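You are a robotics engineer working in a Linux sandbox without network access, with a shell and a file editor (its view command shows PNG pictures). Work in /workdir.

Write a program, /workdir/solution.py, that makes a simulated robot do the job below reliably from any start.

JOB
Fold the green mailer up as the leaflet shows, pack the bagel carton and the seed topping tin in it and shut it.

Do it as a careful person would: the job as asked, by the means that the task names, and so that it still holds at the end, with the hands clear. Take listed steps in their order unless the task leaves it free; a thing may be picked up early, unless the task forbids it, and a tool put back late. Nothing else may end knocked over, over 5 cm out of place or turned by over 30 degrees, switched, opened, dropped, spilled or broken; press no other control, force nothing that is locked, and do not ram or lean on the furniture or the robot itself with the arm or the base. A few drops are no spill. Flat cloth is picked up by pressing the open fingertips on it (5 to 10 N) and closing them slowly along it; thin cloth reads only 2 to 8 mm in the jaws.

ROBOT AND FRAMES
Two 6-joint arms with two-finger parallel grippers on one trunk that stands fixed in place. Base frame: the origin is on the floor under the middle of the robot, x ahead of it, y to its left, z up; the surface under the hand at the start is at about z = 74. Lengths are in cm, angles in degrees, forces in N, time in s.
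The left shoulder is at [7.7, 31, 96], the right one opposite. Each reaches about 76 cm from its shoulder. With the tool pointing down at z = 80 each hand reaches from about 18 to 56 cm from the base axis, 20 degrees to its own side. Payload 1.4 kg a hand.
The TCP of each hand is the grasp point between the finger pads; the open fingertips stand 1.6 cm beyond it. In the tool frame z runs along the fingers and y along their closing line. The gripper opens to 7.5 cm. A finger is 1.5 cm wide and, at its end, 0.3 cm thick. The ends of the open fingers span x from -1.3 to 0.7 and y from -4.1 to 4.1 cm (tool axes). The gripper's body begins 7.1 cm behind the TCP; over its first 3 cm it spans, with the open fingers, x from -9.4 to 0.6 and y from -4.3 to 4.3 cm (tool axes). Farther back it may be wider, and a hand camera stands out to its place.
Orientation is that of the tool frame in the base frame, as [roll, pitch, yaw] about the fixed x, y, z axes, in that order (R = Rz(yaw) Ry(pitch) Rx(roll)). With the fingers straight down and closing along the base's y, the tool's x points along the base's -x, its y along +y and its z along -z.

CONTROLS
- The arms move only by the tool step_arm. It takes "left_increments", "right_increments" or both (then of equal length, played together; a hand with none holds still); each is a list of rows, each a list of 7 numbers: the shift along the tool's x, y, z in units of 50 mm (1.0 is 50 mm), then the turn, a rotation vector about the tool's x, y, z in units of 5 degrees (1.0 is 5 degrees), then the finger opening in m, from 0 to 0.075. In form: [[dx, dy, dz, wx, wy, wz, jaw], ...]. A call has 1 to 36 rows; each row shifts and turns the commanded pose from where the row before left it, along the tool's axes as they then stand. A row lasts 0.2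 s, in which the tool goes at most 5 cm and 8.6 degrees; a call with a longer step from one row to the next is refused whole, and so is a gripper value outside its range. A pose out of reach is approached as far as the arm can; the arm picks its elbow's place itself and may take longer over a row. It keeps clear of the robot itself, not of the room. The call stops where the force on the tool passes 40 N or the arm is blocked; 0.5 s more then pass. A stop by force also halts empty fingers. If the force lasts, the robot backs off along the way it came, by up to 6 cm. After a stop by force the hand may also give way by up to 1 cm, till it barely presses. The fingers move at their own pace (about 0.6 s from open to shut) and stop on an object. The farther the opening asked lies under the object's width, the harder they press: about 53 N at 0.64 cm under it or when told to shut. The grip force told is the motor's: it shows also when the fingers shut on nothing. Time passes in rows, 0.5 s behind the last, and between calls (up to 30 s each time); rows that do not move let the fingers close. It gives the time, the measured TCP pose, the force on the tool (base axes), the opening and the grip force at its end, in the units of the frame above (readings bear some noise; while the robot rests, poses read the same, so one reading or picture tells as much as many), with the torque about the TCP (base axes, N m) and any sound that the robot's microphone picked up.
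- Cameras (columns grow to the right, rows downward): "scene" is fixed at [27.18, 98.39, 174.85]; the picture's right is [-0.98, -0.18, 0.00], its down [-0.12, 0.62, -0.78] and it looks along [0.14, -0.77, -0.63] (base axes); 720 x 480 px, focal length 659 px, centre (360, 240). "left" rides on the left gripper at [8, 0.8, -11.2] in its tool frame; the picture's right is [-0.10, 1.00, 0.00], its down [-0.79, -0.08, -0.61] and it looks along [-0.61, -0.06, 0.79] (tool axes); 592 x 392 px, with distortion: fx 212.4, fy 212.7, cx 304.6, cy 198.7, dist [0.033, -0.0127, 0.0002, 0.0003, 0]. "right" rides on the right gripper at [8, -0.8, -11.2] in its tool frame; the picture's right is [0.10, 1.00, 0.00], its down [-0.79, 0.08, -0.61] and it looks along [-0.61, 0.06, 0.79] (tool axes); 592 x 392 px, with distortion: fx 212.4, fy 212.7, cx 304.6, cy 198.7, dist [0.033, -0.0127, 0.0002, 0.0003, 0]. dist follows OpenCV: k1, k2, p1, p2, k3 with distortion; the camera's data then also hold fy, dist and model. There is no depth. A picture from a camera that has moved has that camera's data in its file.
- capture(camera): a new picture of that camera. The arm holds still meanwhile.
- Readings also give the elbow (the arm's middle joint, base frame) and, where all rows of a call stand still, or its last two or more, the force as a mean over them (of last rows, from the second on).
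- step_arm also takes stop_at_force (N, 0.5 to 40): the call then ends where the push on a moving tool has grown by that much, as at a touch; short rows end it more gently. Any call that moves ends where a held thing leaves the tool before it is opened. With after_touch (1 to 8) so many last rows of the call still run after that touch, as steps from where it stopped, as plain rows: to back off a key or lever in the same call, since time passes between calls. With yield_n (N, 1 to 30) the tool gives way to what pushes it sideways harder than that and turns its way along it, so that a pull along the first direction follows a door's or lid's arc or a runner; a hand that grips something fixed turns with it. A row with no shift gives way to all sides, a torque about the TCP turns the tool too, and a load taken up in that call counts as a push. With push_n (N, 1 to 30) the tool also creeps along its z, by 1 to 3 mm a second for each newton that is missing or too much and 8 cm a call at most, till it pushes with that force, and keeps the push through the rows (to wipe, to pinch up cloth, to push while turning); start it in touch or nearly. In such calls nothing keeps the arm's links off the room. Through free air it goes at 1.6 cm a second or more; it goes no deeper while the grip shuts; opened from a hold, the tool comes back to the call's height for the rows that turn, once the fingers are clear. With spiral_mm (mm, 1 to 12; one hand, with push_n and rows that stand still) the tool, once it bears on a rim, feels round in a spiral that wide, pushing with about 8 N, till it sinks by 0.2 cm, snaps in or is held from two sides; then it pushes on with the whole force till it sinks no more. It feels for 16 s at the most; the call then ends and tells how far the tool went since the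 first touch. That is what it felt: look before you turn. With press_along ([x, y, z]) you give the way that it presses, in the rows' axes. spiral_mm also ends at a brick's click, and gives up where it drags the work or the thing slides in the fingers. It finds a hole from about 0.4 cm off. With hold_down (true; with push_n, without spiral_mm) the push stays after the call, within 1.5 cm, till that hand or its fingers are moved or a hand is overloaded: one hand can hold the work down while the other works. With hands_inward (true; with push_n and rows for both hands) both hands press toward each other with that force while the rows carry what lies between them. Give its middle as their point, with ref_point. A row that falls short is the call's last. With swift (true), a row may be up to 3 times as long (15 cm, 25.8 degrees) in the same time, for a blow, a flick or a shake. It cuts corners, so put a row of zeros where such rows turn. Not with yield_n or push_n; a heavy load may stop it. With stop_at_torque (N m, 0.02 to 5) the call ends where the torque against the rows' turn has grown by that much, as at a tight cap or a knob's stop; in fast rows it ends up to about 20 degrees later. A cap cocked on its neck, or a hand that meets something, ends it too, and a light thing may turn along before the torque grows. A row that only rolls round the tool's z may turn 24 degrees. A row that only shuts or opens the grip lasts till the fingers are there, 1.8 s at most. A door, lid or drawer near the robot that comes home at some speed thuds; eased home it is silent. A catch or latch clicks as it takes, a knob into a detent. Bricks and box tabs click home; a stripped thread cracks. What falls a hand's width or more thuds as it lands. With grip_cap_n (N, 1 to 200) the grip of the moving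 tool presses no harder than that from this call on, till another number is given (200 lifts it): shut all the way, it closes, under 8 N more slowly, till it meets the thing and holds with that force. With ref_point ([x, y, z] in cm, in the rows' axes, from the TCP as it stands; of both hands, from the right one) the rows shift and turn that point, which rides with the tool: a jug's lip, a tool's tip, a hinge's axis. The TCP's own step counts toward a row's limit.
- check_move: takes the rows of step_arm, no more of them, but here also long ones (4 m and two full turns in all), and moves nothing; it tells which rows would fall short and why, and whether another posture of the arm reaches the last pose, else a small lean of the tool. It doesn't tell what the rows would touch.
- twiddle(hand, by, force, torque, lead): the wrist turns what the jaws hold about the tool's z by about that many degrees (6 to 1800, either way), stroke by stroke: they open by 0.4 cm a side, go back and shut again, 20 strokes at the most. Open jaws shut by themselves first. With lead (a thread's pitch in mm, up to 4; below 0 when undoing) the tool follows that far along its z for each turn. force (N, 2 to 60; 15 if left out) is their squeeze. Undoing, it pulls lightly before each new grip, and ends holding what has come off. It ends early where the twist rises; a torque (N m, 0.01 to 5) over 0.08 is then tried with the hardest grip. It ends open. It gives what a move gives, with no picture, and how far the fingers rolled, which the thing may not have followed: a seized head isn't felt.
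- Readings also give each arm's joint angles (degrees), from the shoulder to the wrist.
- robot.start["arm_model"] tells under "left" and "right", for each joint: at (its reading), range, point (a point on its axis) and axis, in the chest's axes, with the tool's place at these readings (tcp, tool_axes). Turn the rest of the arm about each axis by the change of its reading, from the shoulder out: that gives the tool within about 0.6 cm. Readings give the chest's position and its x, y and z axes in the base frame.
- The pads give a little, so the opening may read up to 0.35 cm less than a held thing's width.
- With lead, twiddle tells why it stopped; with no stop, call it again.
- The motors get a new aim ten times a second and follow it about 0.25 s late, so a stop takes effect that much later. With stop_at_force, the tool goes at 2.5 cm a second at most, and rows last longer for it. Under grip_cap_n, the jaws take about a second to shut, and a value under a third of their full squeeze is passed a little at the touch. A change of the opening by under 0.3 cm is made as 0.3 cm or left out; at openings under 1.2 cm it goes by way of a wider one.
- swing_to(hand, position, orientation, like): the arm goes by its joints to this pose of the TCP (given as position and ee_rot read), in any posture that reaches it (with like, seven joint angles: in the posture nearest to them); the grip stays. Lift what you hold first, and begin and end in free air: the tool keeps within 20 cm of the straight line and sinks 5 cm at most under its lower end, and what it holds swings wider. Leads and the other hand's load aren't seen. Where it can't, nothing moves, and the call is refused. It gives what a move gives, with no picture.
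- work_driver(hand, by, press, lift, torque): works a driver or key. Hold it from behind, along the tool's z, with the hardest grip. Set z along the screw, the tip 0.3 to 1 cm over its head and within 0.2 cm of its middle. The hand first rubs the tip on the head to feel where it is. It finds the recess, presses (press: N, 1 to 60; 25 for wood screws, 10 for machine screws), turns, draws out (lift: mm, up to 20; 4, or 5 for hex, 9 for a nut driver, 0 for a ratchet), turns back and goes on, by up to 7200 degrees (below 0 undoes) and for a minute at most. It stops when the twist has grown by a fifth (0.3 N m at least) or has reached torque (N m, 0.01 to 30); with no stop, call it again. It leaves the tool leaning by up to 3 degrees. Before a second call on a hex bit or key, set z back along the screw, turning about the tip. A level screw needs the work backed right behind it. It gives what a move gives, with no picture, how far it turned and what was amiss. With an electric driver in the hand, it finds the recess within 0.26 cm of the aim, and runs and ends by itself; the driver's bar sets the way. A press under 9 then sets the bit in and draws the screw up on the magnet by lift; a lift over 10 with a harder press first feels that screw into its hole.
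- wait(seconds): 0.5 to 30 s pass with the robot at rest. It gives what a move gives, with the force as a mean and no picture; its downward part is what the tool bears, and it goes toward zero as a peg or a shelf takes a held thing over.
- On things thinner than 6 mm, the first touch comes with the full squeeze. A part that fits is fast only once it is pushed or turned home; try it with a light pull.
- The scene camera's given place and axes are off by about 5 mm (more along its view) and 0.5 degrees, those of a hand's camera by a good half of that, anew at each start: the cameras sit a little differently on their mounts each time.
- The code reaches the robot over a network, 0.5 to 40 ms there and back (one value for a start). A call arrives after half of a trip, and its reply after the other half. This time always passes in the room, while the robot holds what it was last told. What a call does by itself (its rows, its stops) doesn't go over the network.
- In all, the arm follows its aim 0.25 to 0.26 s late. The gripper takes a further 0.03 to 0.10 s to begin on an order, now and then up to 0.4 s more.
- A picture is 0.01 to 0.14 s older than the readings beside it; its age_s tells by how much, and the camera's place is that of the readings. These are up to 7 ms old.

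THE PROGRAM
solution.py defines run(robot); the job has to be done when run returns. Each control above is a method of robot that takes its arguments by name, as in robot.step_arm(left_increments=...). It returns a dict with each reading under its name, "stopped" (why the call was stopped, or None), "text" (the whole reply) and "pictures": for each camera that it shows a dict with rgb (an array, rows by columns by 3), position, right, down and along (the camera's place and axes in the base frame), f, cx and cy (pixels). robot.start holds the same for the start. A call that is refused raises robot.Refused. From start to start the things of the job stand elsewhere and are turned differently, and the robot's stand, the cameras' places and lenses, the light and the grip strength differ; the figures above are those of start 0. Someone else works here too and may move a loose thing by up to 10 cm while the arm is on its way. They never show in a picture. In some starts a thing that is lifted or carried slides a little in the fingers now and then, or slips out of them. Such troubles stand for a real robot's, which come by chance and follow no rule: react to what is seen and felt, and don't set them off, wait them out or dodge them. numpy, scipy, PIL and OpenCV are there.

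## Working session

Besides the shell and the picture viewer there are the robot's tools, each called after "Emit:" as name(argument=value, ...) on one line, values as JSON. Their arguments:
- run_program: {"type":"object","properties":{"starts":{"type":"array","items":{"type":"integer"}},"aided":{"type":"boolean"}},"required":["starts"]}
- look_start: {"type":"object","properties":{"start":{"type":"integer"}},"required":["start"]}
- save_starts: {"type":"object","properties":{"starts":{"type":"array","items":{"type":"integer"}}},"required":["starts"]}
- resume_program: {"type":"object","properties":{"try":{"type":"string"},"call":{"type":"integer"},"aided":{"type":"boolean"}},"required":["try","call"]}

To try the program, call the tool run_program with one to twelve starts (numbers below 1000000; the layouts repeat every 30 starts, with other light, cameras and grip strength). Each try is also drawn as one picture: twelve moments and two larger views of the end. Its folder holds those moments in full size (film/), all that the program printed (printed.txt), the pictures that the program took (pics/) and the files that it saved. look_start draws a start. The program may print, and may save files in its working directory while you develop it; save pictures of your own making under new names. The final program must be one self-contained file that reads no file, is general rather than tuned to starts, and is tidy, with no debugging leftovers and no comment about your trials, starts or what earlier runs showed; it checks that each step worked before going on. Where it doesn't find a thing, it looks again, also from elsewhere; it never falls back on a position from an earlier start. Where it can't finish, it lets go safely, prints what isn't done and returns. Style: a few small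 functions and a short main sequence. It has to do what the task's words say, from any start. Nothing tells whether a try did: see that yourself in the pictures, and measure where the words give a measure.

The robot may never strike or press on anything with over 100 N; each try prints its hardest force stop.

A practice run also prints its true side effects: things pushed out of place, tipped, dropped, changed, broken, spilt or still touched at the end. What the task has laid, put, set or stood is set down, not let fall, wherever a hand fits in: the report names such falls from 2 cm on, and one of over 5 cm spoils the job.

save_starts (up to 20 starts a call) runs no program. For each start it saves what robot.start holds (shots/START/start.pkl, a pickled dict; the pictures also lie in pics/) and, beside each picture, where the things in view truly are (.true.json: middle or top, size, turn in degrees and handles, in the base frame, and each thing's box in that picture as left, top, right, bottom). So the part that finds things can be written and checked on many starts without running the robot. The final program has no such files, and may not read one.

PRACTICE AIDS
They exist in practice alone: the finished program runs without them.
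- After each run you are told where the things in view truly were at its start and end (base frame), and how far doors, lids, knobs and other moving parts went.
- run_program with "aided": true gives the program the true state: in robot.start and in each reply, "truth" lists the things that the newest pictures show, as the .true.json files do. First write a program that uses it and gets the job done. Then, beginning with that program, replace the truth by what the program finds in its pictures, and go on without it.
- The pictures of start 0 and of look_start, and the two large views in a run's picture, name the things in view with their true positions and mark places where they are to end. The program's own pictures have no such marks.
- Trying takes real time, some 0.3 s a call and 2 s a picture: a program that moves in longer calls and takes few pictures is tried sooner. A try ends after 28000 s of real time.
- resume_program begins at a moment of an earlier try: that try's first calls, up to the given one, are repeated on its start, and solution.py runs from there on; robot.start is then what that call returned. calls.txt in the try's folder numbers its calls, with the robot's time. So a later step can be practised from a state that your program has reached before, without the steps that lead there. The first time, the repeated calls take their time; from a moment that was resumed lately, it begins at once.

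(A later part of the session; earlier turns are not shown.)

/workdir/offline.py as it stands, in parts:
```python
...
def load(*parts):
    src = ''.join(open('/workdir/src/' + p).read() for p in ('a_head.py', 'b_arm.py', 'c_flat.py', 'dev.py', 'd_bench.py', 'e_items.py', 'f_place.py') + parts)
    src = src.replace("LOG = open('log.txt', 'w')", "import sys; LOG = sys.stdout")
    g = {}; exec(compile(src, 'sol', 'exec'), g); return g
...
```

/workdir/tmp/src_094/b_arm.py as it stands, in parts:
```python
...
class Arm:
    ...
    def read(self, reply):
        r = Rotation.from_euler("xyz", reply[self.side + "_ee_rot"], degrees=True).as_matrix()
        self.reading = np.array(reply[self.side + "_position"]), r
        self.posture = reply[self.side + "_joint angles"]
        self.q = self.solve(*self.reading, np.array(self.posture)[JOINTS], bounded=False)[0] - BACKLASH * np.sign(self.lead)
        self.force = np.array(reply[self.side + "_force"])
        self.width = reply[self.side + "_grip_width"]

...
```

```bash
cd /workdir && cat src/e_items.py src/f_place.py
```

```text
# ---------------------------------------------------------------- the carton and the tin

class Item:
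    """A thing to pack: its size, the hand that fetches it, and its (x, y, yaw) as last seen."""

    def __init__(self, name, size, side):
        self.name, self.size, self.side, self.pose = name, size, side, None
        self.round, self.hold = size[0] == size[1], 0.4 * size[2]
        if self.round:
            self.corners = np.array([[*polar(2.35, angle), size[2]] for angle in range(0, 360, 20)])
        else:
            self.corners = np.array([[i, j, k] for i in (-0.5, 0.5) for j in (-0.5, 0.5) for k in (0, 1)]) * size
        self.radius = size[0] / 2 if self.round else np.hypot(*size[:2]) / 2

    def coloured(self, view):
        """The pixels of the tin's red label, or of the yellow carton."""
        r, g, b = np.moveaxis(view.rgb / (view.rgb.sum(-1, keepdims=True) + 30), -1, 0)
        mask = r - 2 * g + b > 0.12 if self.round else (g - b > 0.075) & (r > g) & (2 * g - r - b > 0.02)
        return cv2.morphologyEx(np.uint8(mask), cv2.MORPH_CLOSE, np.ones((3, 3)))

    def cover(self, view, vote, pose, floor):
        """The sum of a vote within the item's silhouette, and the silhouette's area."""
        origin, axes = place_of(pose)
        hull = cv2.convexHull(np.float32(view.project(origin + floor * Z + self.corners @ axes.T).clip(-50, 800)))[:, 0]
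        low = np.floor(hull.min(0)).astype(int).clip(0)
        patch = vote[low[1]:int(hull[:, 1].max()) + 2, low[0]:int(hull[:, 0].max()) + 2]
        if not patch.size:
            return 0, 1
        mask = cv2.fillConvexPoly(np.zeros(np.multiply(patch.shape, 4), np.uint8), np.int32((hull - low) * 4 + 2), 1)
        return (patch * cv2.resize(np.float32(mask), patch.shape[::-1], interpolation=cv2.INTER_AREA)).sum(), cv2.contourArea(hull) + 1

    def find(self, view, floor=0.0):
        """The item's pose in a view: its silhouette fitted to each patch of its colour.  None if none fits."""
        coloured, best = self.coloured(view), (0.45, None)
        plan = view.plan(coloured, floor + self.corners[:, 2].mean(), 0.5)
        _, _, stats, middles = cv2.connectedComponentsWithStats(plan)
        for outline in cv2.findContours(coloured, cv2.RETR_EXTERNAL, cv2.CHAIN_APPROX_SIMPLE)[0]:
            cv2.drawContours(coloured, [outline], 0, 1, -1)
        vote = np.where(coloured, 1.0, -1.0 * (view.rgb.max(-1) > 70))
        for area, (x, y) in zip(stats[1:, 4] / 4 / self.size[0] / self.size[1], CORNER + middles[1:] / 2):
            if 0.25 < area < 2.8 and 12 < x < 80 and -10 < (y if self.side == "left" else -y) < 68:
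                def score(pose):
                    return self.cover(view, vote, pose, floor)[0]
                pose = max((np.array([x, y, yaw]) for yaw in range(0, 180, 15)), key=score)
                for step in np.repeat([1, 0.5, 0.25, 0.12, 0.06], 3):
                    pose = max([pose, *(pose + step * np.vstack([np.diag([1, 1, 10]), -np.diag([1, 1, 10])]))], key=score)
                inside, size = self.cover(view, vote, pose, floor)
                if inside / size > best[0]:
                    best = inside / size, pose
        return best[1]

    def grasp(self, arm, pose, leans=(12, 20, 5, 28, 36, 44)):
        """Fingertip place and tool axes that take the item across its width, and their lean; None if out of reach."""
        tip = np.array([*pose[:2], TABLE + self.hold])
        inward = np.arctan2(*(arm.points[0] - tip)[1::-1]) / RAD
        yaws = [inward] if self.round else sorted((pose[2], pose[2] + 180), key=lambda yaw: abs(wrap(yaw - inward - 35 * arm.sign)))
        for lean in leans:
            for yaw in yaws:
                r = turn(Z, yaw) @ turn(Y, lean) @ frame(-Z, X)
                if all(arm.reaches(tip + up * Z, r) for up in (0, 8)):
                    return tip, r, lean


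def search(bench, item):
    """Finds the item with the scene camera, or else with its hand's camera from several places."""
    hands, arm = bench.hands, getattr(bench.hands, item.side)
    for x, y in (None, None), (26, 28), (30, 44), (42, 34), (30, 16), (26, 56):
        if x:
            tip = np.array([x, -arm.sign * y, TABLE + 20])
            hands.play({arm: hands.swing(arm, tip, reach_out(arm, tip), 7.5)})
        for camera in [arm.side] * bool(x) + ["scene"]:
            item.pose = item.find(bench.eyes.take(camera))
            compare_item(item)  # dev
            if item.pose is not None:
                return
    raise Trouble(f"the {item.name} is not to be seen")


def pick(bench, item):
    """Takes hold of the item where the hand's camera shows it; gives the fingers' lean."""
    hands, arm = bench.hands, getattr(bench.hands, item.side)
    for _ in range(8):
        before, grasp = item.pose, item.grasp(arm, item.pose)
        if grasp is None:
            raise Trouble(f"the {item.name} is out of reach")
        hands.play({arm: hands.swing(arm, grasp[0] + 7 * Z, grasp[1], 7.5)}, grip_cap_n=200)
        item.pose = item.find(bench.eyes.take(arm.side))
        compare_item(item)  # dev
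        if item.pose is None:
            stand_back(hands, arm)
            search(bench, item)
        elif np.linalg.norm((item.pose - before)[:2]) < 2 and item.grasp(arm, item.pose, grasp[2:]):
            tip, r, lean = item.grasp(arm, item.pose, grasp[2:])
            hands.go(arm, (tip + 3 * Z, r), (tip + 2.5 * Z, r), (tip, r), speed=2)
            hands.settle(arm)
            if arm.pose()[0][2] < tip[2] + 0.45 and abs(hands.grip(arm, 0, 10) - item.size[1]) < 0.5:
                return lean
            hands.grip(arm, 7.5)
            bench.rise(arm, 7)
    raise Trouble(f"the {item.name} could not be gripped")


def park(bench, item, room):
    """Moves the item, just off the table, to the nearest place with room round it."""
    hands, arm = bench.hands, getattr(bench.hands, item.side)
    lean = pick(bench, item)
    places = np.argwhere(room.T > item.radius + 4) + CORNER
    for x, y in sorted(places, key=lambda place: np.linalg.norm(place - item.pose[:2]))[::3]:
        grasp = item.grasp(arm, (x, y, 0), [lean])
        if grasp:
            (start, r0), (tip, r, _) = arm.pose(), grasp
            hands.go(arm, (start + 1.2 * Z, r0), (tip + 1.2 * Z, r), (tip + 0.1 * Z, r), speed=1.5)
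            item.pose = np.array([x, y, 0])
            break
    hands.grip(arm, 7.5)
    bench.rise(arm, 8)


def in_tray(bench, item, floor):
    """Whether the hand's camera shows the item in the tray, on something that high."""
    arm, style = getattr(bench.hands, item.side), dict(lean=15, roll=90, over=9, jaw=6.4, speed=3)
    bench.go(arm, (0, -2, 10), **style)
    pose = item.find(bench.eyes.take(arm.side), floor)
    note('in tray', pose, bench.state[:3])  # dev
    bench.aside(arm, 1)
    return pose is not None and np.all(np.abs(turn(Z, -bench.state[2])[:2, :2] @ (pose - bench.state[:3])[:2]) < [7, 5])


def pack(bench, item, floor):
    """Sets the item down in the tray, with the hand tipped forward to keep the wrist off the lid."""
    hands, arm = bench.hands, getattr(bench.hands, item.side)
    other, v, w = hands.arms[arm is hands.left], 0.6, floor + item.hold + 0.3
    for _ in until(lambda: in_tray(bench, item, floor), 3, f"the {item.name} is not in the mailer"):
        bench.go(arm, (26, -4, 13), lean=15, roll=90, jaw=7)
        style = dict(lean=pick(bench, item), roll=90, fold=(np.array([0, v, w]), turn(X, 9)))
        tip, r = arm.pose()
        hands.go(arm, (tip + 2 * Z, r), (tip + 4 * Z, r), speed=2)
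        hands.play({arm: hands.swing(arm, *bench.way(arm, (25, -2, 5), **style)[:2])})
        bench.look(other)
        bench.go(arm, (20, -2, 9.5), (10, -1, 10), (0, 0, 10), (0, v, 8.5), speed=2.5, **style)
        hands.settle(arm)
        bench.go(arm, (0, v, w + 1), (0, v, w), speed=1.2, **style)
        jaw = item.size[1] + 0.8
        hands.grip(arm, jaw)
        bench.go(arm, (0, v, w + 2), (0, v, 7), jaw=jaw, speed=2, **style)

# ---------------------------------------------------------------- bringing the blank before the robot

def hub_of(state):
    """The middle of the smallest circle round the flat blank."""
    origin, axes = place_of(state)
    return origin + axes @ (4.8 * Y)


def reach_out(arm, tip):
    """Tool axes for a fingertip place, leaning out as far as the reach calls for."""
    return arm.facing(tip, np.clip(2.3 * (np.linalg.norm((tip - arm.points[0])[:2]) - 42), 8, 48))


def stand_back(hands, *arms):
    """Takes the hands to the sides, out of the scene camera's way."""
    tips = {arm: np.array([24, -arm.sign * 46, TABLE + 18]) for arm in arms}
    hands.play({arm: hands.swing(arm, tip, arm.facing(tip, 10)) for arm, tip in tips.items()})
    for arm in arms:
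        hands.anchor(arm)


def spot_blank(views):
    return spot(views, flat(45, 0, 0), range(-180, 180, 4))


def survey(bench, views):
    """Looks at the flat blank in several postures, which tells the errors of the arms and cameras."""
    hands, middle = bench.hands, np.clip(place_of(bench.state)[0], [37, -7, 0], [44, 7, 99])
    for dx, dy, up, pitch, roll in [(-8, 22, 14, 25, 0), (4, 24, 10, 10, 60), (0, 16, 12, 35, -50), (-10, 16, 8, 15, 10)]:
        tips = {arm: middle + [dx, -arm.sign * dy, up] for arm in hands.arms}
        hands.play({arm: hands.swing(arm, tip, arm.facing(tip, pitch, roll * arm.sign), 0) for arm, tip in tips.items()})
        views = views + [bench.eyes.take(arm.side) for arm in hands.arms]
    bench.state = bench.eyes.calibrate(views, spot_blank(views))
    compare(bench)  # dev
    return views


def table_edge(views):
    """How far ahead the table begins: where the plans of these views change to its colour."""
    votes, ahead = np.zeros(45), np.arange(45) > 21
    for view in views:
        rgb, card = (view.plan(image, 0, 1.0)[50:110, 40:85] for image in (view.rgb, view.vote))
        bright = rgb.sum(-1) + 30
        warmth, bare = (rgb[..., 0] - rgb[..., 2]) / bright, card < -0.9
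        if (bare & ahead).any():
            top = (np.abs(warmth - np.median(warmth[bare & ahead])) < 0.03) & (bright > 0.6 * np.median(bright[bare & ahead]))
            votes += (bare * (2 * top - 1)).sum(0)
    return CORNER[0] + 40.5 + np.cumsum(votes)[:25].argmin()


def working_state(views, state):
    """Where the blank is to lie: square before the robot, between the table's edge and the leaflet's green print."""
    green, shape = np.uint8(views[0].plan(views[0].vote, 0, 1.0) > 0.5), Shape(state)
    green[cv2.dilate(shape.draw(shape.points[:, :2] - CORNER, green.shape), np.ones((7, 7))) > 0] = 0
    x, y = (np.argwhere(cv2.erode(green, np.ones((2, 2))).T) + CORNER).T
    leaflet = x[(x > 58) & (np.abs(y) < 18)].min(initial=90)
    note('edge', table_edge(views), 'leaflet', leaflet)  # dev
    return flat(max(table_edge(views) + 10, np.clip(leaflet - 31.8, 35, 38.5)), 0, -90)


def room_for_items(state, goal):
    """A plan of how far each place is from the blank's way to its goal and from the work at its sides."""
    taken = np.zeros((160, 160), np.uint8)
    for k in np.linspace(0, 1, 6):
        shape = Shape(state)
        taken |= shape.draw((shape.points + k * (hub_of(goal) - hub_of(state)))[:, :2] - CORNER, taken.shape)
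    shape = Shape(flat(goal[0], 2.5, -48))
    taken |= shape.draw(shape.points[:, :2] - CORNER, taken.shape)
    x, y = np.meshgrid(*np.arange(160) + CORNER[:, None])
    taken |= (np.hypot(x - hub_of(goal)[0] + 1, y) < 26) | ((np.abs(x - goal[0]) < 6) & (np.abs(y) < 28))
    room = cv2.distanceTransform(1 - taken, cv2.DIST_L2, 5)
    return room, room * (np.abs(x - goal[0] - 3) < 7) * (np.abs(y) < 45)


def touch_down(tip, r, force):
    return [(tip + Z, r), (tip, r), *[(tip, r, 0, -k * force * Z) for k in (0, 0.3, 0.6, 1)]]


def slide(bench, shift, spin):
    """Presses a fingertip of each hand on the flat blank, and shifts and turns it about its hub."""
    hands, state, ways = bench.hands, bench.state, {}
    press = 11 if abs(spin) > 20 or np.linalg.norm(shift) > 5 else 6
    for arm in hands.arms:
        tips = np.array([hub_of(state) + k * shift + turn(Z, state[2] + k * spin) @ (-2.8 * Y) + CARD * Z
                         + turn(Z, (k - 0.5) * spin) @ (-arm.sign * 11.5 * Y) for k in np.linspace(0, 1, 7)])
        pulls = np.vstack([0 * Z, unit(np.diff(tips, axis=0)) / 2])
        ways[arm] = [(tip, reach_out(arm, tip), 0, press * (pull - Z)) for tip, pull in zip(tips, pulls)]
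    hands.play({arm: hands.swing(arm, way[0][0] + 5 * Z, way[0][1], 0) for arm, way in ways.items()})
    hands.play({arm: hands.line(arm, touch_down(*way[0][:2], press) + way, 1.2) for arm, way in ways.items()})
    for arm in hands.arms:
        tip, r = arm.pose()
        ways[arm] = [(tip, r, 0, -press * Z), (tip + 0.5 * Z, r), (tip + 6 * Z, r), (tip + 12 * Z - 6 * arm.sign * Y, r, 7)]
    hands.play({arm: hands.line(arm, way) for arm, way in ways.items()})


def find_blank(bench):
    """Finds the flat blank wherever it lies, in the scene camera and the hands' cameras together."""
    views = [bench.eyes.take(name) for name in ("scene", "left", "right")]
    guess = spot_blank(views)
    bench.state = fit(views, guess, np.r_[2, 2, 5, np.full(len(guess) - 3, 1e-3)], [view.play for view in views], (2.5, 1.5, 0.8, 0.4))[0]
    compare(bench)  # dev


def bring(bench, goal):
    """Slides the blank to its goal.  It lags the fingers by a third, and is turned a little nearer to the robot."""
    def misses():
        spin = wrap(goal[2] - bench.state[2])
        return hub_of(goal) - hub_of(bench.state) - 2 * X * (abs(spin) > 25), spin
    for _ in until(lambda: np.all(np.abs(np.r_[misses()]) < [1, 1.5, 1, 3]), 16, "the blank does not slide"):
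        shift, spin = misses()
        far = np.linalg.norm(shift)
        slide(bench, unit(shift) * min(1.4 * far, 13), np.clip(1.5 * spin, -75, 75) * (far < 7))
        find_blank(bench)


def lay_out(bench, items):
    """Finds everything, clears the items out of the way and lays the blank square before the robot."""
    hands = bench.hands
    stand_back(hands, *hands.arms)
    scene = bench.eyes.take("scene")
    bench.state = spot_blank([scene])
    goal = working_state(survey(bench, [scene]), bench.state)
    note('goal', goal[:3])  # dev
    room, parking = room_for_items(bench.state, goal)
    stand_back(hands, *hands.arms)
    for item in items:
        search(bench, item)
        if sample(room, item.pose[None, :2] - CORNER)[0] < item.radius + 1.5:
            park(bench, item, parking)
    find_blank(bench)
    bring(bench, goal)
    stand_back(hands, *hands.arms)
    survey(bench, [bench.eyes.take("scene")])
    bench.home = np.array([min(goal[0], max(goal[0] - 2.8, 39)), 0, -90])
    for arm in hands.arms:
        bench.aside(arm, 1)
```

```bash
cd /workdir && cat src/g_fold.py
```

```text
# ---------------------------------------------------------------- ears, front wall and back wall

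class Flap:
    """A panel that lies flat: a point on its crease, the way it points (X or -Y) and its length."""

    def __init__(self, u, v, out, length, **style):
        self.crease, self.out, self.length = np.array([u, v, 0.0]), out, length
        self.style = dict(dict(finger=-1) if out[0] else dict(finger=1, roll=90), **style)

    def at(self, angle, beyond=0, up=0, push=0, down=0, lift=0, **style):
        """A point by the panel's free edge when it stands at an angle, with forces along it, down and across it."""
        ray, onward = (self.out * np.cos(a * RAD) + Z * np.sin(a * RAD) for a in (angle, angle + 90))
        return (*(self.crease + (self.length + beyond) * ray + up * Z), dict(force=lift * onward - push * ray - down * Z, **style))


def pinch(hands, arm, what, cap=200):
    if hands.grip(arm, 0, cap) < 0.1:
        raise Trouble(f"the fingers have missed the {what}")


def peel(bench, arm, flap):
    """Lifts a flat ear by friction on its edge, far enough for it to stay ajar."""
    at = flap.at
    bench.go(arm, at(0, 1.2, 3, lean=10), at(0, 1.0, 1), at(0, 0.9, 0.4), at(0, 0.8), at(0, 0.7, down=2), at(0, 0.3, push=1, down=2),
             at(0, push=2, down=2), at(0, push=4, down=2), at(0, push=4, down=1), jaw=7, **flap.style)
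    bench.go(arm, at(2, push=4, lean=10), at(7, push=4), at(15, push=4, lean=6), at(25, push=4, lean=0), at(35, push=3, lean=-5),
             at(42, push=3, lean=-8), at(42, 1.0), at(30, 2.0, lean=5), jaw=7, **flap.style)


def fold_over(bench, arm, flap):
    """Gets under an ear that is ajar and presses it right over, so that it springs back to upright."""
    at = flap.at
    bench.go(arm, at(15, 2, lean=32), at(0, 1.3, 1), at(0, 0.8, 0.4), at(0, 0.2, 0.4), at(1, -0.2, 0.4), at(8, -0.6, 0.2), at(20, -1.0),
             *[at(angle, -1.4) for angle in range(35, 156, 20)], at(165, -1.4, 0.2), at(171, -1.4, 0.2, down=2), at(171, -1.4, 0.1, down=5), **flap.style)
    bench.go(arm, at(150, -1.4, lean=32), at(120, -1.2), at(90, -0.8), at(70, 0), at(70, 3), **flap.style)


def stand_back_ear(bench, arm, other):
    """Creases an ear of the back wall, so that it stands up as a handle."""
    name, ear = arm.side + " back ear", Flap(EAR, 8.7, X, 4.95, pitch=10 + bench.stretch())

    def stands():
        bench.go(arm, (16, 10, 7), lean=10, pitch=ear.style["pitch"], jaw=7)
        bench.look(arm, at=[name])
        return bench.angle(name) > 55
    bench.go(other, (5, 2, 9), lean=30, roll=90, jaw=7)
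    bench.press(other, 5, 2, 18, lean=30, roll=90)
    for i in until(stands, 8, f"the {name} does not stand"):
        if bench.angle(name) < 11 and i % 4 < 3:
            peel(bench, arm, ear)
        else:
            fold_over(bench, arm, ear)
            bench.expect({name: 90})
            bench.rise(arm, 2)
    bench.expect({name: 90})
    bench.aside(arm, 2)
    bench.aside(other, 8)


def loosen_front_wall(bench):
    """Holds the front wall down and lifts the rest by the standing back ear, which leaves the wall ajar.
    It is set down askew, which gives a hand room between the wall and the robot."""
    left, right = bench.hands.arms
    bench.press(left, 5, -7.8, 20, jaw=2.4, lean=20, roll=90)
    grasp, pitch = (EAR, 8.2, 2.2), 18 + bench.stretch()
    bench.go(right, (EAR, 7.5, 9), grasp, pitch=pitch, jaw=4.5)
    pinch(bench.hands, right, "right back ear", 12)
    lifts = [(*grasp, dict(fold=raised(FRONT, -a), pitch=pitch - a / 2, force=f * Z))
             for a, f in ((5, 1), (15, 2), (35, 2), (62, 2), (62, 2), (28, 0), (15, 0), (4, 0), (0, 0))]
    bench.go(right, *lifts[:6])
    bench.go(left, (5, -8.2, 0.5), (6, -9, 3), (15, -8, 7), jaw=2.4, lean=20, roll=90)
    bench.state[:3] = bench.home + [0.4 * max(39 - bench.home[0], 0), 2.5, 42]
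    bench.go(right, *lifts[5:], speed=2)
    bench.hands.grip(right, 4)
    bench.aside(right, 6)
    bench.aside(left, 3)


def crease_front_wall(bench):
    """Pushes the front wall, which is ajar, up and right over, so that it springs back to upright."""
    left, right = bench.hands.arms
    front = Flap(7, FRONT, -Y, 6.05, lean=0, pitch=23)
    at = front.at
    bench.go(left, (2, 6.4, 10), lean=24, roll=90, jaw=7)
    bench.press(left, 2, 6.4, 21, lean=24, roll=90)
    bench.go(right, (14, -9, 9, dict(pitch=8)), at(35, 1.6, pitch=23), at(15, 0.7), at(6, 0.4), at(18, 0, -1.3),
             *[at(angle, 0, -1.3, lift=lift, push=0.5) for angle, lift in ((25, 1), (35, 2), (45, 3), (60, 3))], **front.style)
    bench.push(right, at(75, 0, -1.3, lift=4, push=0.5), *[at(angle, -1.2, lift=4, lean=angle / 4 - 17) for angle in range(90, 151, 15)],
               at(160, -1.2, 0.2, lift=4), **front.style)
    bench.go(right, at(150, -1.2, lean=20), at(120, -1.2), at(90, -0.8, lean=5), at(70, 0), at(70, 3), **front.style)
    bench.aside(right, 2)
    bench.aside(left, 9)


def stand_front_wall(bench):
    for _ in until(lambda: bench.measure("front") > 81.5, 6, "the front wall does not stand"):
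        if bench.angle("front") < 17 or bench.state[2] < -65:
            loosen_front_wall(bench)
            bench.expect({"front": 25})
        else:
            crease_front_wall(bench)
            bench.expect({"front": 82, "left front ear": -18, "right front ear": -18})


def square_up(bench):
    """Slides the mailer by its front wall back to where the hands reach all of it."""
    right = bench.hands.right
    hold, style = (3, FRONT - 0.6, 3.8), dict(lean=15, pitch=5, roll=90)
    for _ in until(lambda: np.all(np.abs(wrap(bench.state[:3] - bench.home)) < [1.5, 3, 5]), 4, "the mailer does not slide"):
        bench.go(right, (*hold[:2], 8.5), hold, jaw=4, **style)
        pinch(bench.hands, right, "front wall")
        bench.state[:3] = bench.home
        bench.go(right, hold, speed=1.5, **style)
        bench.hands.settle(right)
        bench.let_go(right)
        bench.aside(right, 6)
        bench.look(*bench.hands.arms)


def fold_front_ear(bench, arm, other):
    """Sweeps an ear of the standing front wall round and pinches it flat against the wall, which the other hand holds."""
    def at(angle, radius=3.3, w=2.8, **style):
        u, v = polar(radius, angle)
        return EAR + u, FRONT + v, w, style
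    name, hold, style = arm.side + " front ear", (5, FRONT - 0.4, 3.8), dict(lean=35, pitch=-5, roll=90, jaw=7, finger=-1)
    square_up(bench)
    for _ in until(lambda: bench.measure(name) > 72, 3, f"the {name} does not stay in"):
        bench.go(other, (*hold[:2], 8.5), hold, (*hold, dict(jaw=0)), hold, hold, (*hold, dict(force=-6 * Z)), (*hold, dict(force=-12 * Z)),
                 lean=30, pitch=6, roll=90, jaw=4)
        bench.look(arm)
        bench.go(arm, at(-75, 4, 9, jaw=0), at(-75, 4), at(-60), at(-40), at(-20, jaw=2), at(0, jaw=4), at(20, jaw=7),
                 *[at(angle) for angle in range(40, 141, 20)], **style)
        bench.go(arm, at(150, jaw=5), at(160, jaw=3), at(170, jaw=1.5), at(174, jaw=0.8), at(174), at(174), **style)
        bench.go(arm, at(160, jaw=3), at(130, jaw=6), at(90), at(60), at(60, w=9), **style)
        bench.let_go(other)
        bench.aside(other, 6)
        bench.aside(arm, 2)
        bench.expect({name: 90})
    bench.expect({name: 90})


def raise_back_wall(bench):
    """Turns the back wall up by its ears: halfway with the right hand, the rest with the left.
    Gives where and at what pitch that one keeps hold."""
    def at(angle, along, out, pitch, down=0):
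        return EAR, BACK + along, CARD / 2 + out, dict(fold=raised(BACK, angle), pitch=pitch, force=-down * Z)
    hands, start = bench.hands, bench.measure("back")
    left, right = hands.arms
    if start < 35:
        bench.go(right, (EAR + 2, 7, 11, dict(pitch=6)), at(start, 3, 8, 5), at(start, 3, 2.8, 5), jaw=4)
        pinch(hands, right, "right back ear")
        bench.go(right, *[at(angle, 3, 2.8, 5, 2) for angle in (*np.linspace(start, 43, 5)[1:], 43)])
        start = 42
    bench.go(left, (EAR + 2, 4, 12, dict(pitch=6)), at(start, 7.3, 7.8, -38), at(start, 3.3, 2.8, -38), jaw=4)
    pinch(hands, left, "left back ear")
    bench.state[:3] = bench.home = np.array([39.0, 0, -90])
    if right.jaw == 0:
        hands.play({right: bench.rows(right, [at(43, 3, 2.8, 5, 2)] * 2, 1.5), left: bench.rows(left, [at(42, 3.3, 2.8, -38, 2)] * 2, 1.5)})
        bench.let_go(right)
        bench.go(right, (EAR, 2, 9), (18, -3, 12, dict(pitch=30, lean=15, roll=50, jaw=7)), pitch=45, jaw=4)
    bench.go(left, *[at(angle, 3.3, 2.8, -38, 4) for angle in (*np.linspace(start, 89, 5)[1:], 89)])
    bench.expect({"back": 89})
    bench.look(right, at=["back"])
    if bench.angle("back") < 82:
        raise Trouble("the back wall does not stand")
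    return (EAR, 2.9, 3.5), 51


# ---------------------------------------------------------------- side walls

def raise_side(bench, arm, other, hold, pitch):
    """Gets a finger under a flat side wall, which the other hand tips up at hold, raises it and bends it over the ears."""
    side = Flap(SIDE, 0, X, 12.9, lean=45, pitch=25, finger=1)
    at, held = side.at, other.pose()[0]

    def tip_up(degrees):
        bench.go(other, hold, hold, pitch=pitch, fold=(SIDE * X, turn(Y, degrees)), force=-4 * Z * (degrees == 0))
    bench.go(arm, at(0, 3, 6), at(0, 2.5, 1), **side.style)
    tip_up(7)
    bench.go(arm, at(0, 1, 0.7), at(0, -0.6, 0.7), at(6, -0.5, 0.3), **side.style)
    tip_up(0)
    bench.go(arm, *[at(angle, -0.4, -1.3 * np.cos(angle * RAD), lift=1) for angle in (20, 32, 45)],
             at(58, -1.3, lift=1, pitch=32, lean=38), at(72, -1.5, lift=1, lean=30, jaw=3), at(86, -1.7, lift=1, lean=24, jaw=7.4),
             at(98, -1.7, lift=1, lean=20), speed=1.5, **side.style)
    bench.state[:2] += (other.pose()[0] - held)[:2]
    bench.go(arm, over_wall(120, 18), over_wall(140, 14), over_wall(160, 10), over_wall(180, 8), speed=0.9)


def over_wall(angle, lean, jaw=7.4):
    """The inner finger on its way round the top of a side wall.  It creeps toward the crease at the end,
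    or the tabs would wedge on the floor."""
    u, w = polar(np.interp(angle, (120, 180, 266), (4.6, 4.9, 3.6)), angle)
    return 8.85 + u, 0, 6.6 + w, dict(lean=lean, pitch=36, jaw=jaw, finger=1, force=np.array([-w, 0, u]) * 0.6)


def roll_side(bench, arm):
    """Rolls the inner half of a raised side wall down until the fingers find the wall's thickness between them."""
    for i in range(5):
        bench.go(arm, over_wall(200, 8, 7), over_wall(222, 5, 5), over_wall(242, 2, 3.4), over_wall(255, 0, 2.4), over_wall(266, 0, 1.6), speed=0.9)
        if 0.6 < bench.hands.grip(arm, 0) < 1.2:
            return
    raise Trouble(f"the {arm.side} wall has not rolled over")


def leave_side(bench, arm):
    bench.let_go(arm, 2.6)
    bench.go(arm, (EAR, -1.5, 5), (EAR, -3, 9), jaw=2.6, pitch=36)
    bench.aside(arm, 1)


def lock_side(bench, arm):
    """Strokes the inner half of the rolled wall down between the fingers until both its tabs have clicked."""
    hands = bench.hands
    for i in until(lambda: hands.clicks >= 2, 10, f"the {arm.side} wall's tabs have not clicked"):
        bench.let_go(arm, 2)
        bench.go(arm, (EAR, -1.5, 3.8), jaw=2, pitch=24)
        hands.grip(arm, 0)
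        hands.grip(arm, 0, 12 + 2 * i)
        with suppress(Trouble):
            for w, share in ((3.7, 0.4), (3.5, 0.7), (3.2, 0.9), (2.8, 1), (2.4, 1), (2, 1), (1.6, 1)):
                bench.go(arm, (EAR, -1.5, w), pitch=24, force=-share * (19 + i) * Z)
                if hands.clicks >= 2 or arm.pose()[0][2] < TABLE + 1.5 or arm.force[2] > 30:
                    break


def grip_wall(bench, arm):
    bench.go(arm, (EAR, -3, 9), (EAR, -2, 5), (EAR, 0, 2.6), jaw=3, pitch=36)
    pinch(bench.hands, arm, arm.side + " wall")


def hold_right_wall(bench):
    """Takes the mailer by its right wall and squares it up.  Gives where and at what pitch the hand keeps hold."""
    left, right = bench.hands.arms
    grip_wall(bench, right)
    bench.state[:3] = bench.home
    bench.go(right, (EAR, 0, 2.6), (EAR, 0, 2.6), pitch=36, speed=1.5)
    bench.look(left)
    return (EAR, 0, 2.6), 36


def fold_side(bench, arm, other, take_hold):
    """Folds a side wall over the ears and locks it, from as far as it has got."""
    hands, (outer, top, inner) = bench.hands, (f"{arm.side} {part}" for part in ("outer", "top", "inner"))
    for _ in until(lambda: bench.measure(outer) > 70 and hands.clicks >= 2, 3, f"the {arm.side} wall does not stay up"):
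        if bench.angle(outer) > 70:
            grip_wall(bench, arm)
        else:
            hands.clicks, hold = 0, take_hold(bench)
            bench.expect({top: 46, inner: 60})
            if bench.angle(outer) < 25:
                raise_side(bench, arm, other, *hold)
            else:
                bench.go(arm, (19, 0, 9), (16, 0, 4.5), (9.4, 0, 4.5, dict(force=-3 * X)), (9.4, 0, 4.5, dict(jaw=4.5)), (9.4, 0, 4, dict(lean=8)),
                         lean=45, pitch=36, jaw=7.4, finger=-1, speed=1.5)
            roll_side(bench, arm)
        lock_side(bench, arm)
        bench.expect({"front": 89, outer: 90, top: 80, inner: 100})
        leave_side(bench, arm)
        if other.jaw == 0:
            leave_side(bench, other)
    bench.expect({outer: 90})


# ---------------------------------------------------------------- the lid

BESIDE = dict(lean=60, pitch=0, roll=90)
ON_LID = dict(lean=12, roll=90, over=0, finger=-1, speed=1)


def crease_wing(bench, arm):
    """Sweeps a wing of the standing lid round and pinches it flat against the lid."""
    def at(angle, radius=3.8, **style):
        u, v = polar(radius, angle)
        return WING + u, BACK - v, 13, style
    style = dict(BESIDE, jaw=7, finger=1)
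    bench.go(arm, (18, 0, 16, dict(jaw=2)), (18, BACK + 2.5, 14), at(-35, 4.5), at(-15), at(0, jaw=4), at(20, jaw=7), speed=2.5, **style)
    bench.go(arm, *[at(angle) for angle in range(40, 141, 20)], at(150, jaw=5), at(160, jaw=3), at(170, jaw=1.5), at(174, jaw=1.2),
             speed=1, **style)
    bench.hands.grip(arm, 0)


def fold_wings(bench):
    """Each hand holds the lid while the other creases the wing on its side."""
    hands, names = bench.hands, ("left wing", "right wing")
    left, right = hands.arms
    square_up(bench)
    for _ in until(lambda: bench.measure(*names) > 88, 3, "the lid's wings do not stay in"):
        bench.go(left, (18, 0, 16), (18, BACK, 15), (10, BACK + 0.2, 14), (5, BACK + 0.2, 13), jaw=5, **BESIDE)
        pinch(hands, left, "lid")
        bench.look(right)
        crease_wing(bench, right)
        hands.grip(left, 4)
        bench.go(left, (10, BACK, 14), (18, BACK, 15), jaw=4, **BESIDE)
        bench.expect({"right wing": 170})
        bench.look(left)
        crease_wing(bench, left)
        for arm in (right, left):
            hands.grip(arm, 2.5)
            bench.go(arm, (4.6, BACK - 1.5, 13, dict(jaw=5)), (6, BACK - 2.5, 13, dict(jaw=7.4)), (9, BACK - 2.5, 13), (14, BACK - 2.5, 14),
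                     speed=1.5, **BESIDE)
            bench.aside(arm, 1)
        bench.expect(dict.fromkeys(names, 102))


def on_lid(lid, tuck, along, out=0.0, u=2, **style):
    """A point on the tuck flap, or before its crease on the lid, with the creases at these angles."""
    w, v = np.sum([polar(LID + min(along, 0), lid), polar(max(along, 0), lid + tuck), polar(out, lid + tuck - 90)], 0)
    return u, BACK - v, CARD / 2 + WALL + w, style


def crease_tuck(bench, arm):
    """Pinches the tuck flap and turns it forward, bending the lid back to give the wrist room."""
    def at(lid, tuck, along=3.8):
        return on_lid(lid, tuck, along, over=max(lid + tuck, 3))
    style = dict(lean=25, roll=90)
    bench.go(arm, (16, 0, 24), (4, BACK - 0.5, 25), at(0, 0), over=10, jaw=4, speed=3, **style)
    pinch(bench.hands, arm, "tuck flap")
    bench.go(arm, at(-10, 25), at(-25, 55), at(-42, 85), *[at(-58, 113)] * 6, at(-40, 85), at(-24, 62), speed=1.5, **style)
    bench.hands.grip(arm, 3)
    bench.go(arm, at(-24, 62, 8), jaw=3, **style)


def tuck_in(bench, arm):
    """Straddles the corner of lid and tuck flap and leads the flap into the tray."""
    def at(lid, tuck, over, push, along=3.8, out=0.15, **style):
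        w, v = np.add(polar(push, lid + tuck + 90), polar(np.clip(lid / 20, 0, 2.5), lid + 90))
        return on_lid(max(lid, bench.angle("lid")), tuck, along, out, over=over, force=np.array([0, -v, w]), **style)
    style = dict(lean=20, roll=90, jaw=7, finger=1, speed=0.7)
    bench.go(arm, at(-22, 50, 25, 0, 6, 4), **dict(style, speed=3))
    bench.go(arm, at(-22, 60, 25, 0, 4.5, 1.5), at(-18, 62, 22, 0), at(-8, 72, 16, 1), at(-2, 85, 10, 2), **style)
    bench.push(arm, at(2, 98, 7, 3), at(6, 108, 6, 4), at(9, 110, 6, 4, jaw=4.3), at(18, 112, 13, 4, lean=16), at(30, 113, 22, 4.5, lean=12),
               at(42, 114, 28, 4.5), at(52, 114, 34, 4.5), at(59, 114, 36, 4.5), at(66, 112, 32, 4.5), at(72, 108, 26, 4), **style)
    bench.go(arm, on_lid(77, 0, -4, 0.15, force=-2 * Z), jaw=4.3, **ON_LID)


def press_lid(bench, arm):
    """Presses on the lid until the fingertip's height shows that it is home."""
    style = dict(lean=12, roll=90, over=5)
    bench.go(arm, (10, -3, 12), (0, -3.5, 10), (0, -3.5, 8), (0, -3.5, 7), (0, -3.5, 6.4, dict(force=-6 * Z)), speed=2, **style)
    for i in until(lambda: arm.pose()[0][2] < TABLE + 6.85, 4, "the lid does not go home"):
        bench.go(arm, (0, -3.5, 6.4), force=-(10 + 4 * i) * Z, **style)
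    bench.go(arm, (0, -3.5, 7), **style)
    bench.aside(arm, 5)


def shut_lid(bench):
    """The left hand holds the mailer down by its wall while the right one tucks the flap in."""
    left, right = bench.hands.arms
    for _ in until(lambda: bench.measure("lid") > 70, 3, "the flap does not stay tucked in"):
        if bench.angle("lid") < 15:
            square_up(bench)
        bench.go(left, (16, -3, 11), (8.9, -0.5, 9), (8.9, -0.5, 7.2), *[(8.9, -0.5, 6.7, dict(force=-f * Z)) for f in (4, 10, 16, 16)],
                 lean=38, pitch=8)
        bench.look(right)
        if bench.angle("tuck") < 30:
            crease_tuck(bench, right)
            bench.expect({"lid": -22, "tuck": 90})
        tuck_in(bench, right)
        bench.go(left, (8.9, -0.5, 6.8), (11, -1, 10), (18, -1, 12), lean=38, pitch=8)
        bench.go(right, *[on_lid(lid, 0, -4, 0.15, force=-2 * Z) for lid in (77, 83)], on_lid(90, 0, -4, force=-6 * Z), on_lid(90, 0, -4, 1),
                 jaw=7.4, **dict(ON_LID, over=5))
        bench.aside(right, 6)
        bench.aside(left, 1)
        bench.expect({"lid": 90})
    press_lid(bench, right)
    if bench.measure("lid") < 74:
        raise Trouble("the lid does not stay shut")
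```

```bash
cd /workdir && cat src/h_main.py src/xr.py src/x1.py mk.sh brief.sh vt.py tmp/ed.py; ls runs | tail -30
```

```text
# ---------------------------------------------------------------- the job

def let_all_go(bench):
    """Sets down what the hands hold and takes them clear."""
    hands = bench.hands
    for arm in hands.arms:
        with suppress(Trouble):
            tip, r = arm.pose()
            if arm.jaw == 0 and arm.width > 4:
                hands.play({arm: hands.line(arm, [(np.r_[tip[:2], TABLE + 1], r)], 1)}, stop_at_force=10)
        with suppress(Trouble):
            bench.let_go(arm, np.clip(arm.width + 0.8, 5, 7.5))
            bench.rise(arm, 12)
    for arm in hands.arms:
        with suppress(Trouble):
            stand_back(hands, arm) if bench.home is None else bench.aside(arm, 1)


def attempt(bench, step, *arguments):
    """Does a step; after a trouble it lets go, looks at the mailer anew and starts the step again."""
    for i in range(4):
        try:
            if i and bench.home is not None:
                bench.look(*bench.hands.arms)
            step(bench, *arguments)
            return True
        except Trouble as trouble:
            print("Trouble:", trouble)
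            note("TROUBLE", trouble, DEV['n'])  # dev
            if DEV.get('strict'): return False  # dev
            let_all_go(bench)
    return False


def run(robot):
    hands = Hands(robot)
    bench = Bench(hands, Eyes(hands))
    left, right = hands.arms
    carton, tin = Item("bagel carton", (11.8, 5.6, 2.2), "left"), Item("seed topping tin", (5.4, 5.4, 1.7), "right")
    bench, left, right = resume(robot, bench, carton, tin)  # dev
    steps = {"laying the blank out": (lay_out, (carton, tin)),
             "the left back ear": (stand_back_ear, left, right),
             "the right back ear": (stand_back_ear, right, left),
             "the front wall": (stand_front_wall,),
             "the right front ear": (fold_front_ear, right, left),
             "the left front ear": (fold_front_ear, left, right),
             "the back and right walls": (fold_side, right, left, raise_back_wall),
             "the left wall": (fold_side, left, right, hold_right_wall),
             "packing the carton": (pack, carton, CARD),
             "packing the tin": (pack, tin, CARD + carton.size[2]),
             "the lid's wings": (fold_wings,),
             "shutting the lid": (shut_lid,)}
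    steps = choose(steps)  # dev
    for i, step in enumerate(steps.values()):
        stage(list(steps)[i])  # dev
        if not attempt(bench, *step):
            print("Not done:", ", ".join(list(steps)[i:]))
            return
    print("The mailer is folded, packed and shut.")

KEYS = 'lay lbe rbe front rfe lfe right left carton tin wings shut'.split()
def resume(robot, b, *items):
    DEV['items'] = items; digest(robot.start); DEV['strict'] = STRICT
    if FROM: b = restore(robot, *FROM[:2])
    DEV['bench'] = b; DEV['world'] = not FROM
    if 'custom' in globals(): custom(b, items)
    return b, *b.hands.arms
def choose(steps):
    DEV['keys'] = dict(zip(steps, KEYS)); names = list(steps)[KEYS.index(FROM[2]) if FROM else 0:KEYS.index(UNTIL) + 1]
    return {k: steps[k] for k in names}
def stage(name):
    name = DEV['keys'][name]; snapshot(); note('STAGE', name, DEV['n']); DEV['world'] = name == 'lay'; slow(DEV['bench'], name in SLOW)
main = run
def run(robot):
    try: main(robot); note('STAGE end', DEV['n'])
    finally: finish()
FROM, UNTIL, SLOW, STRICT = None, 'shut', (), False
#!/bin/bash
cd /workdir/src; cat a_head.py b_arm.py c_flat.py dev.py d_bench.py e_items.py f_place.py g_fold.py h_main.py xr.py x1.py > ../solution.py; python3 -m py_compile ../solution.py
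#!/bin/bash
# one line a stage for the last N runs: calls, troubles, bad sightings
for d in $(ls -d /workdir/runs/* | sort | tail -${1:-1}); do echo "== $(basename $d): $(grep '^STAGE' $d/log.txt | awk '{if(n)printf "%s:%d ",n,$3-p; n=$2;p=$3} END{print n}')"; grep -E "TROUBLE|MISS|!!|stopped|out of reach|thud" $d/log.txt | sed -e 's/  */ /g' | cut -c1-${2:-210} | head -${3:-12}; tail -3 $d/printed.txt | cut -c1-200; done
from offline import *
from tools import montage
import cv2, glob, time
g=load()
NAME={'front':'front wall','back':'back wall','lid':'lid','tuck':'tuck flap'}
for s in ('left','right'):
    NAME.update({f'{s} front ear':f'{s} front ear',f'{s} back ear':f'{s} back ear',f'{s} outer':f'{s} outer wall',f'{s} top':f'{s} wall top',f'{s} inner':f'{s} inner wall',f'{s} wing':f'{s} lid wing'})
def tstate(T,base=None):
    m=T['green mailer']; s=g['flat'](*m['centre'][:2],m['yaw'])
    for k,n in NAME.items():
        t=T.get('green mailer '+n)
        s[g['SLOT'][k]]=t['now'] if t else (base[g['SLOT'][k]] if base is not None else 0)
    return s
def mkview(d):
    d['picture']['rgb']=cv2.imread(d['file'])[:,:,::-1].copy()
    v=g['View'](d['name'],d['picture'],None); v.place,v.axes=d['place'].copy(),d['axes'].copy()
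    v.play=np.repeat([0.06,0.13] if d['name']!='scene' else [0.03,0.02],3); v.n=d['n']; return v
def data_of(run):
    d=glob.glob(f'/workdir/runs/{run}*')[0]; data=pickle.load(open(d+'/dev.pkl','rb'))
    pics=sorted(glob.glob(d+'/pics/*.png'),key=lambda p:int(os.path.basename(p).split('_')[0])); pics=pics[len(pics)-len(data['views']):]
    for v,p in zip(data['views'],pics):
        assert v['name'] in os.path.basename(p),(v['n'],p)
        v['file']=p
    return data
def views_of(run): return data_of(run)['views']
def at_calls(run,*ns): return [d for d in views_of(run) if d['n'] in ns]
def overlay(v,s,k=1,gain=1.5):
    im=np.clip(v.picture['rgb'][:,:,::-1]*float(gain),0,255).astype(np.uint8); im=cv2.resize(im,None,fx=k,fy=k)
    sh=g['Shape'](s); px=v.project(sh.points); m=sh.draw(px*k+(k-1)/2,im.shape[:2])
    im[(cv2.dilate(m,np.ones((3,3)))-m)>0]=(0,0,255)
    return im
np.set_printoptions(precision=2,suppress=True,linewidth=220)
def sub(f,a,b,n=1):
    f='/workdir/'+f; s=open(f).read(); assert s.count(a)>=1,(f,a); open(f,'w').write(s.replace(a,b) if n==0 else s.replace(a,b,n))
def between(f,a,b,new):
    f='/workdir/'+f; s=open(f).read(); i=s.index(a); j=s.index(b,i) if b else len(s); open(f,'w').write(s[:i]+new+s[j:])
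A,B,C,D,E,F,G,H=['src/'+n+'.py' for n in 'a_head b_arm c_flat d_bench e_items f_place g_fold h_main'.split()]
084_start10
084_start11
084_start2
084_start4
084_start9
085_start12
085_start13
085_start14
085_start15
085_start16
085_start17
086_start16
087_start14
088_start16
089_start16
090_start16
091_start16
092_start12
092_start13
092_start15
092_start16
092_start18
092_start19
093_start18
094_start21
094_start22
094_start23
094_start24
094_start25
094_start26
```

```bash
cd /workdir && cat offline.py | head -40; cat > tmp/col.py <<'E'
import sys; sys.path.insert(0,'/workdir')
from vt import *
import json
# colour of carton / tin / table in all start pictures
rows=[]
for s in range(30):
    st=pickle.load(open(f'/workdir/shots/{s}/start.pkl','rb'))
    for name,p in st['pictures'].items():
        rgb=p['rgb'].astype(float); f=glob.glob(f'/workdir/shots/{s}/pics/*{name}.true.json')[0]
        T=json.load(open(f))
        v=rgb.reshape(-1,3); sm=v.sum(1)
        br=v[(sm>np.percentile(sm,70))&(v.max(1)<250)]
        w=np.median(br/br.sum(1,keepdims=True),0)
        print(s,name,'white',(w*3).round(2), int(np.median(br.sum(1))/3), end=' | ')
    print()
E
python3 tmp/col.py
```

```text
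import sys, os, pickle, numpy as np
def load(*parts):
    src = ''.join(open('/workdir/src/' + p).read() for p in ('a_head.py', 'b_arm.py', 'c_flat.py', 'dev.py', 'd_bench.py', 'e_items.py', 'f_place.py') + parts)
    src = src.replace("LOG = open('log.txt', 'w')", "import sys; LOG = sys.stdout")
    g = {}; exec(compile(src, 'sol', 'exec'), g); return g
class Fake:
    def __init__(s, start): s.start = start
0 scene white [1.01 1.02 0.97] 144 | 0 right white [0.98 1.02 1.  ] 147 | 0 left white [1.03 1.01 0.95] 142 | 
1 scene white [1.07 0.99 0.94] 111 | 1 right white [1.03 0.99 0.98] 164 | 1 left white [1.06 0.98 0.97] 169 | 
2 scene white [1.03 1.01 0.97] 147 | 2 right white [1.06 1.02 0.93] 161 | 2 left white [1.03 1.01 0.96] 152 | 
3 scene white [1.11 1.   0.89] 204 | 3 right white [1.05 1.01 0.95] 182 | 3 left white [1.04 1.   0.95] 191 | 
4 scene white [1.04 1.   0.95] 151 | 4 right white [1.09 1.02 0.9 ] 158 | 4 left white [1.02 1.01 0.97] 142 | 
5 scene white [1.02 1.01 0.97] 160 | 5 right white [1.04 1.01 0.95] 169 | 5 left white [1.   1.01 0.99] 170 | 
6 scene white [1.1  0.98 0.91] 176 | 6 right white [1.05 0.99 0.96] 181 | 6 left white [1.04 0.99 0.97] 165 | 
7 scene white [1.03 1.01 0.95] 221 | 7 right white [1.03 1.01 0.96] 199 | 7 left white [1.04 1.01 0.95] 200 | 
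8 scene white [1.03 1.01 0.95] 174 | 8 right white [0.96 1.02 1.02] 209 | 8 left white [1.   1.01 0.98] 183 | 
9 scene white [1.03 1.01 0.95] 142 | 9 right white [1.06 1.02 0.93] 171 | 9 left white [1.04 1.01 0.95] 147 | 
10 scene white [0.99 1.01 1.  ] 148 | 10 right white [1.   1.01 1.  ] 181 | 10 left white [0.95 1.01 1.03] 157 | 
11 scene white [0.99 1.   1.01] 151 | 11 right white [0.97 1.   1.02] 167 | 11 left white [1.   0.99 1.01] 164 | 
12 scene white [1.05 1.   0.95] 164 | 12 right white [1.03 1.01 0.96] 144 | 12 left white [1.01 1.01 0.99] 187 | 
13 scene white [1.02 1.01 0.96] 208 | 13 right white [1.06 1.01 0.93] 203 | 13 left white [1.01 1.01 0.97] 204 | 
14 scene white [1.04 1.02 0.94] 189 | 14 right white [1.03 1.   0.96] 185 | 14 left white [1.04 1.   0.96] 202 | 
15 scene white [1.   1.02 0.99] 166 | 15 right white [1.03 1.   0.97] 154 | 15 left white [1.   1.01 0.99] 154 | 
16 scene white [1.06 1.01 0.93] 190 | 16 right white [1.03 1.01 0.96] 215 | 16 left white [1.03 1.01 0.96] 196 | 
17 scene white [1.07 1.   0.93] 177 | 17 right white [1.02 1.01 0.97] 193 | 17 left white [1.01 1.   0.98] 160 | 
18 scene white [1.   0.99 1.01] 169 | 18 right white [1.01 0.99 1.  ] 167 | 18 left white [1.01 0.99 1.01] 177 | 
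19 scene white [0.97 1.01 1.02] 194 | 19 right white [1.03 1.01 0.96] 187 | 19 left white [1.05 1.   0.96] 220 | 
20 scene white [1.04 1.   0.96] 152 | 20 right white [1.02 1.01 0.97] 173 | 20 left white [0.99 1.01 1.  ] 150 | 
21 scene white [1.07 0.99 0.94] 150 | 21 right white [1.03 1.   0.97] 143 | 21 left white [1.03 1.   0.97] 154 | 
22 scene white [1.01 1.   0.99] 162 | 22 right white [1.01 1.01 0.99] 178 | 22 left white [1.01 1.   0.99] 148 | 
23 scene white [1.07 1.   0.93] 158 | 23 right white [1.03 1.   0.97] 190 | 23 left white [0.91 1.02 1.07] 178 | 
24 scene white [1.03 1.   0.97] 165 | 24 right white [1.01 1.01 0.98] 158 | 24 left white [1.01 1.   0.99] 159 | 
25 scene white [1.03 0.99 0.98] 162 | 25 right white [1.01 0.99 1.  ] 186 | 25 left white [1.01 0.99 1.  ] 154 | 
26 scene white [1.05 0.98 0.97] 138 | 26 right white [1.03 0.99 0.98] 162 | 26 left white [1.04 0.99 0.97] 178 | 
27 scene white [1.03 1.   0.97] 163 | 27 right white [1.04 1.   0.96] 163 | 27 left white [1. 1. 1.] 168 | 
28 scene white [1.04 0.99 0.98] 163 | 28 right white [1.02 0.99 0.99] 174 | 28 left white [1.04 1.   0.97] 149 | 
29 scene white [1.01 1.02 0.97] 163 | 29 right white [1.03 1.01 0.96] 157 | 29 left white [1.04 1.   0.96] 164 | 
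```

```bash
cd /workdir && ls runs/094_start23 runs/094_start23/pics | head -30; python3 - <<'E'
import json,glob
print(open(glob.glob('/workdir/shots/23/pics/*scene.true.json')[0]).read()[:1500])
E
```

```text
runs/094_start23:
calls.txt
dev.pkl
film
film.png
log.txt
pics
printed.txt
solution.py

runs/094_start23/pics:
000_left.json
000_left.png
000_right.json
000_right.png
000_scene.json
000_scene.png
002_scene.json
002_scene.png
004_left.json
004_left.png
005_right.json
005_right.png
008_left.json
008_left.png
009_right.json
009_right.png
011_left.json
011_left.png
012_right.json
{"time_s": 0.0, "things": [{"name": "green mailer", "centre": [42.6, -0.1, 74.1], "size": [18.6, 11.3, 0.3], "yaw": 167.0, "tilt": 0, "foot_top_z": [74.0, 74.3], "box": [232, 210, 367, 282]}, {"name": "bagel carton", "centre": [49.5, 29.8, 75.1], "size": [11.8, 5.6, 2.2], "yaw": 142.0, "tilt": 0, "foot_top_z": [74.0, 76.2]}, {"name": "green mailer inside", "top": [42.5, -0.5, 74.3], "size": [14.2, 8.6], "yaw": 167.0}, {"name": "seed topping tin", "centre": [42.7, -36.3, 74.8], "size": [5.4, 5.4, 1.7], "yaw": -90.0, "tilt": 0, "foot_top_z": [74.0, 75.7], "box": [419, 388, 465, 433]}, {"name": "green mailer right lid wing", "centre": [28.3, -14.7, 74.1], "handles": [[25.9, -15.3, 74.1]], "moves": "turns", "axis": [0.23, 0.97, 0.0], "pivot": [30.6, -15.0, 74.1], "now": 0.0, "shut_open": [90.0, 0.0], "box": [231, 311, 280, 367]}, {"name": "green mailer right back ear", "centre": [29.4, -5.9, 74.1], "handles": [[27.6, -5.1, 74.1]], "moves": "turns", "axis": [0.23, 0.97, 0.0], "pivot": [31.8, -6.7, 74.1], "now": 0.0, "shut_open": [90.0, 0.0], "box": [214, 282, 257, 315]}, {"name": "green mailer lid", "centre": [38.6, -17.1, 74.1], "moves": "turns", "axis": [-0.97, 0.23, 0.0], "pivot": [39.8, -11.7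, 74.1], "now": -0.0, "shut_open": [90.0, 0.0], "box": [263, 283, 403, 371]}, {"name": "green mailer back wall", "centre": [40.6, -8.7, 74.1], "moves": "turns", "axis": [-0.97, 0.23, 0.0], "pivot": [41.3, -5.6, 74.1], "now": -0.0, "shut_open": [90.0, 0.0], "box": [248, 254, 380, 312]}, {"n
```

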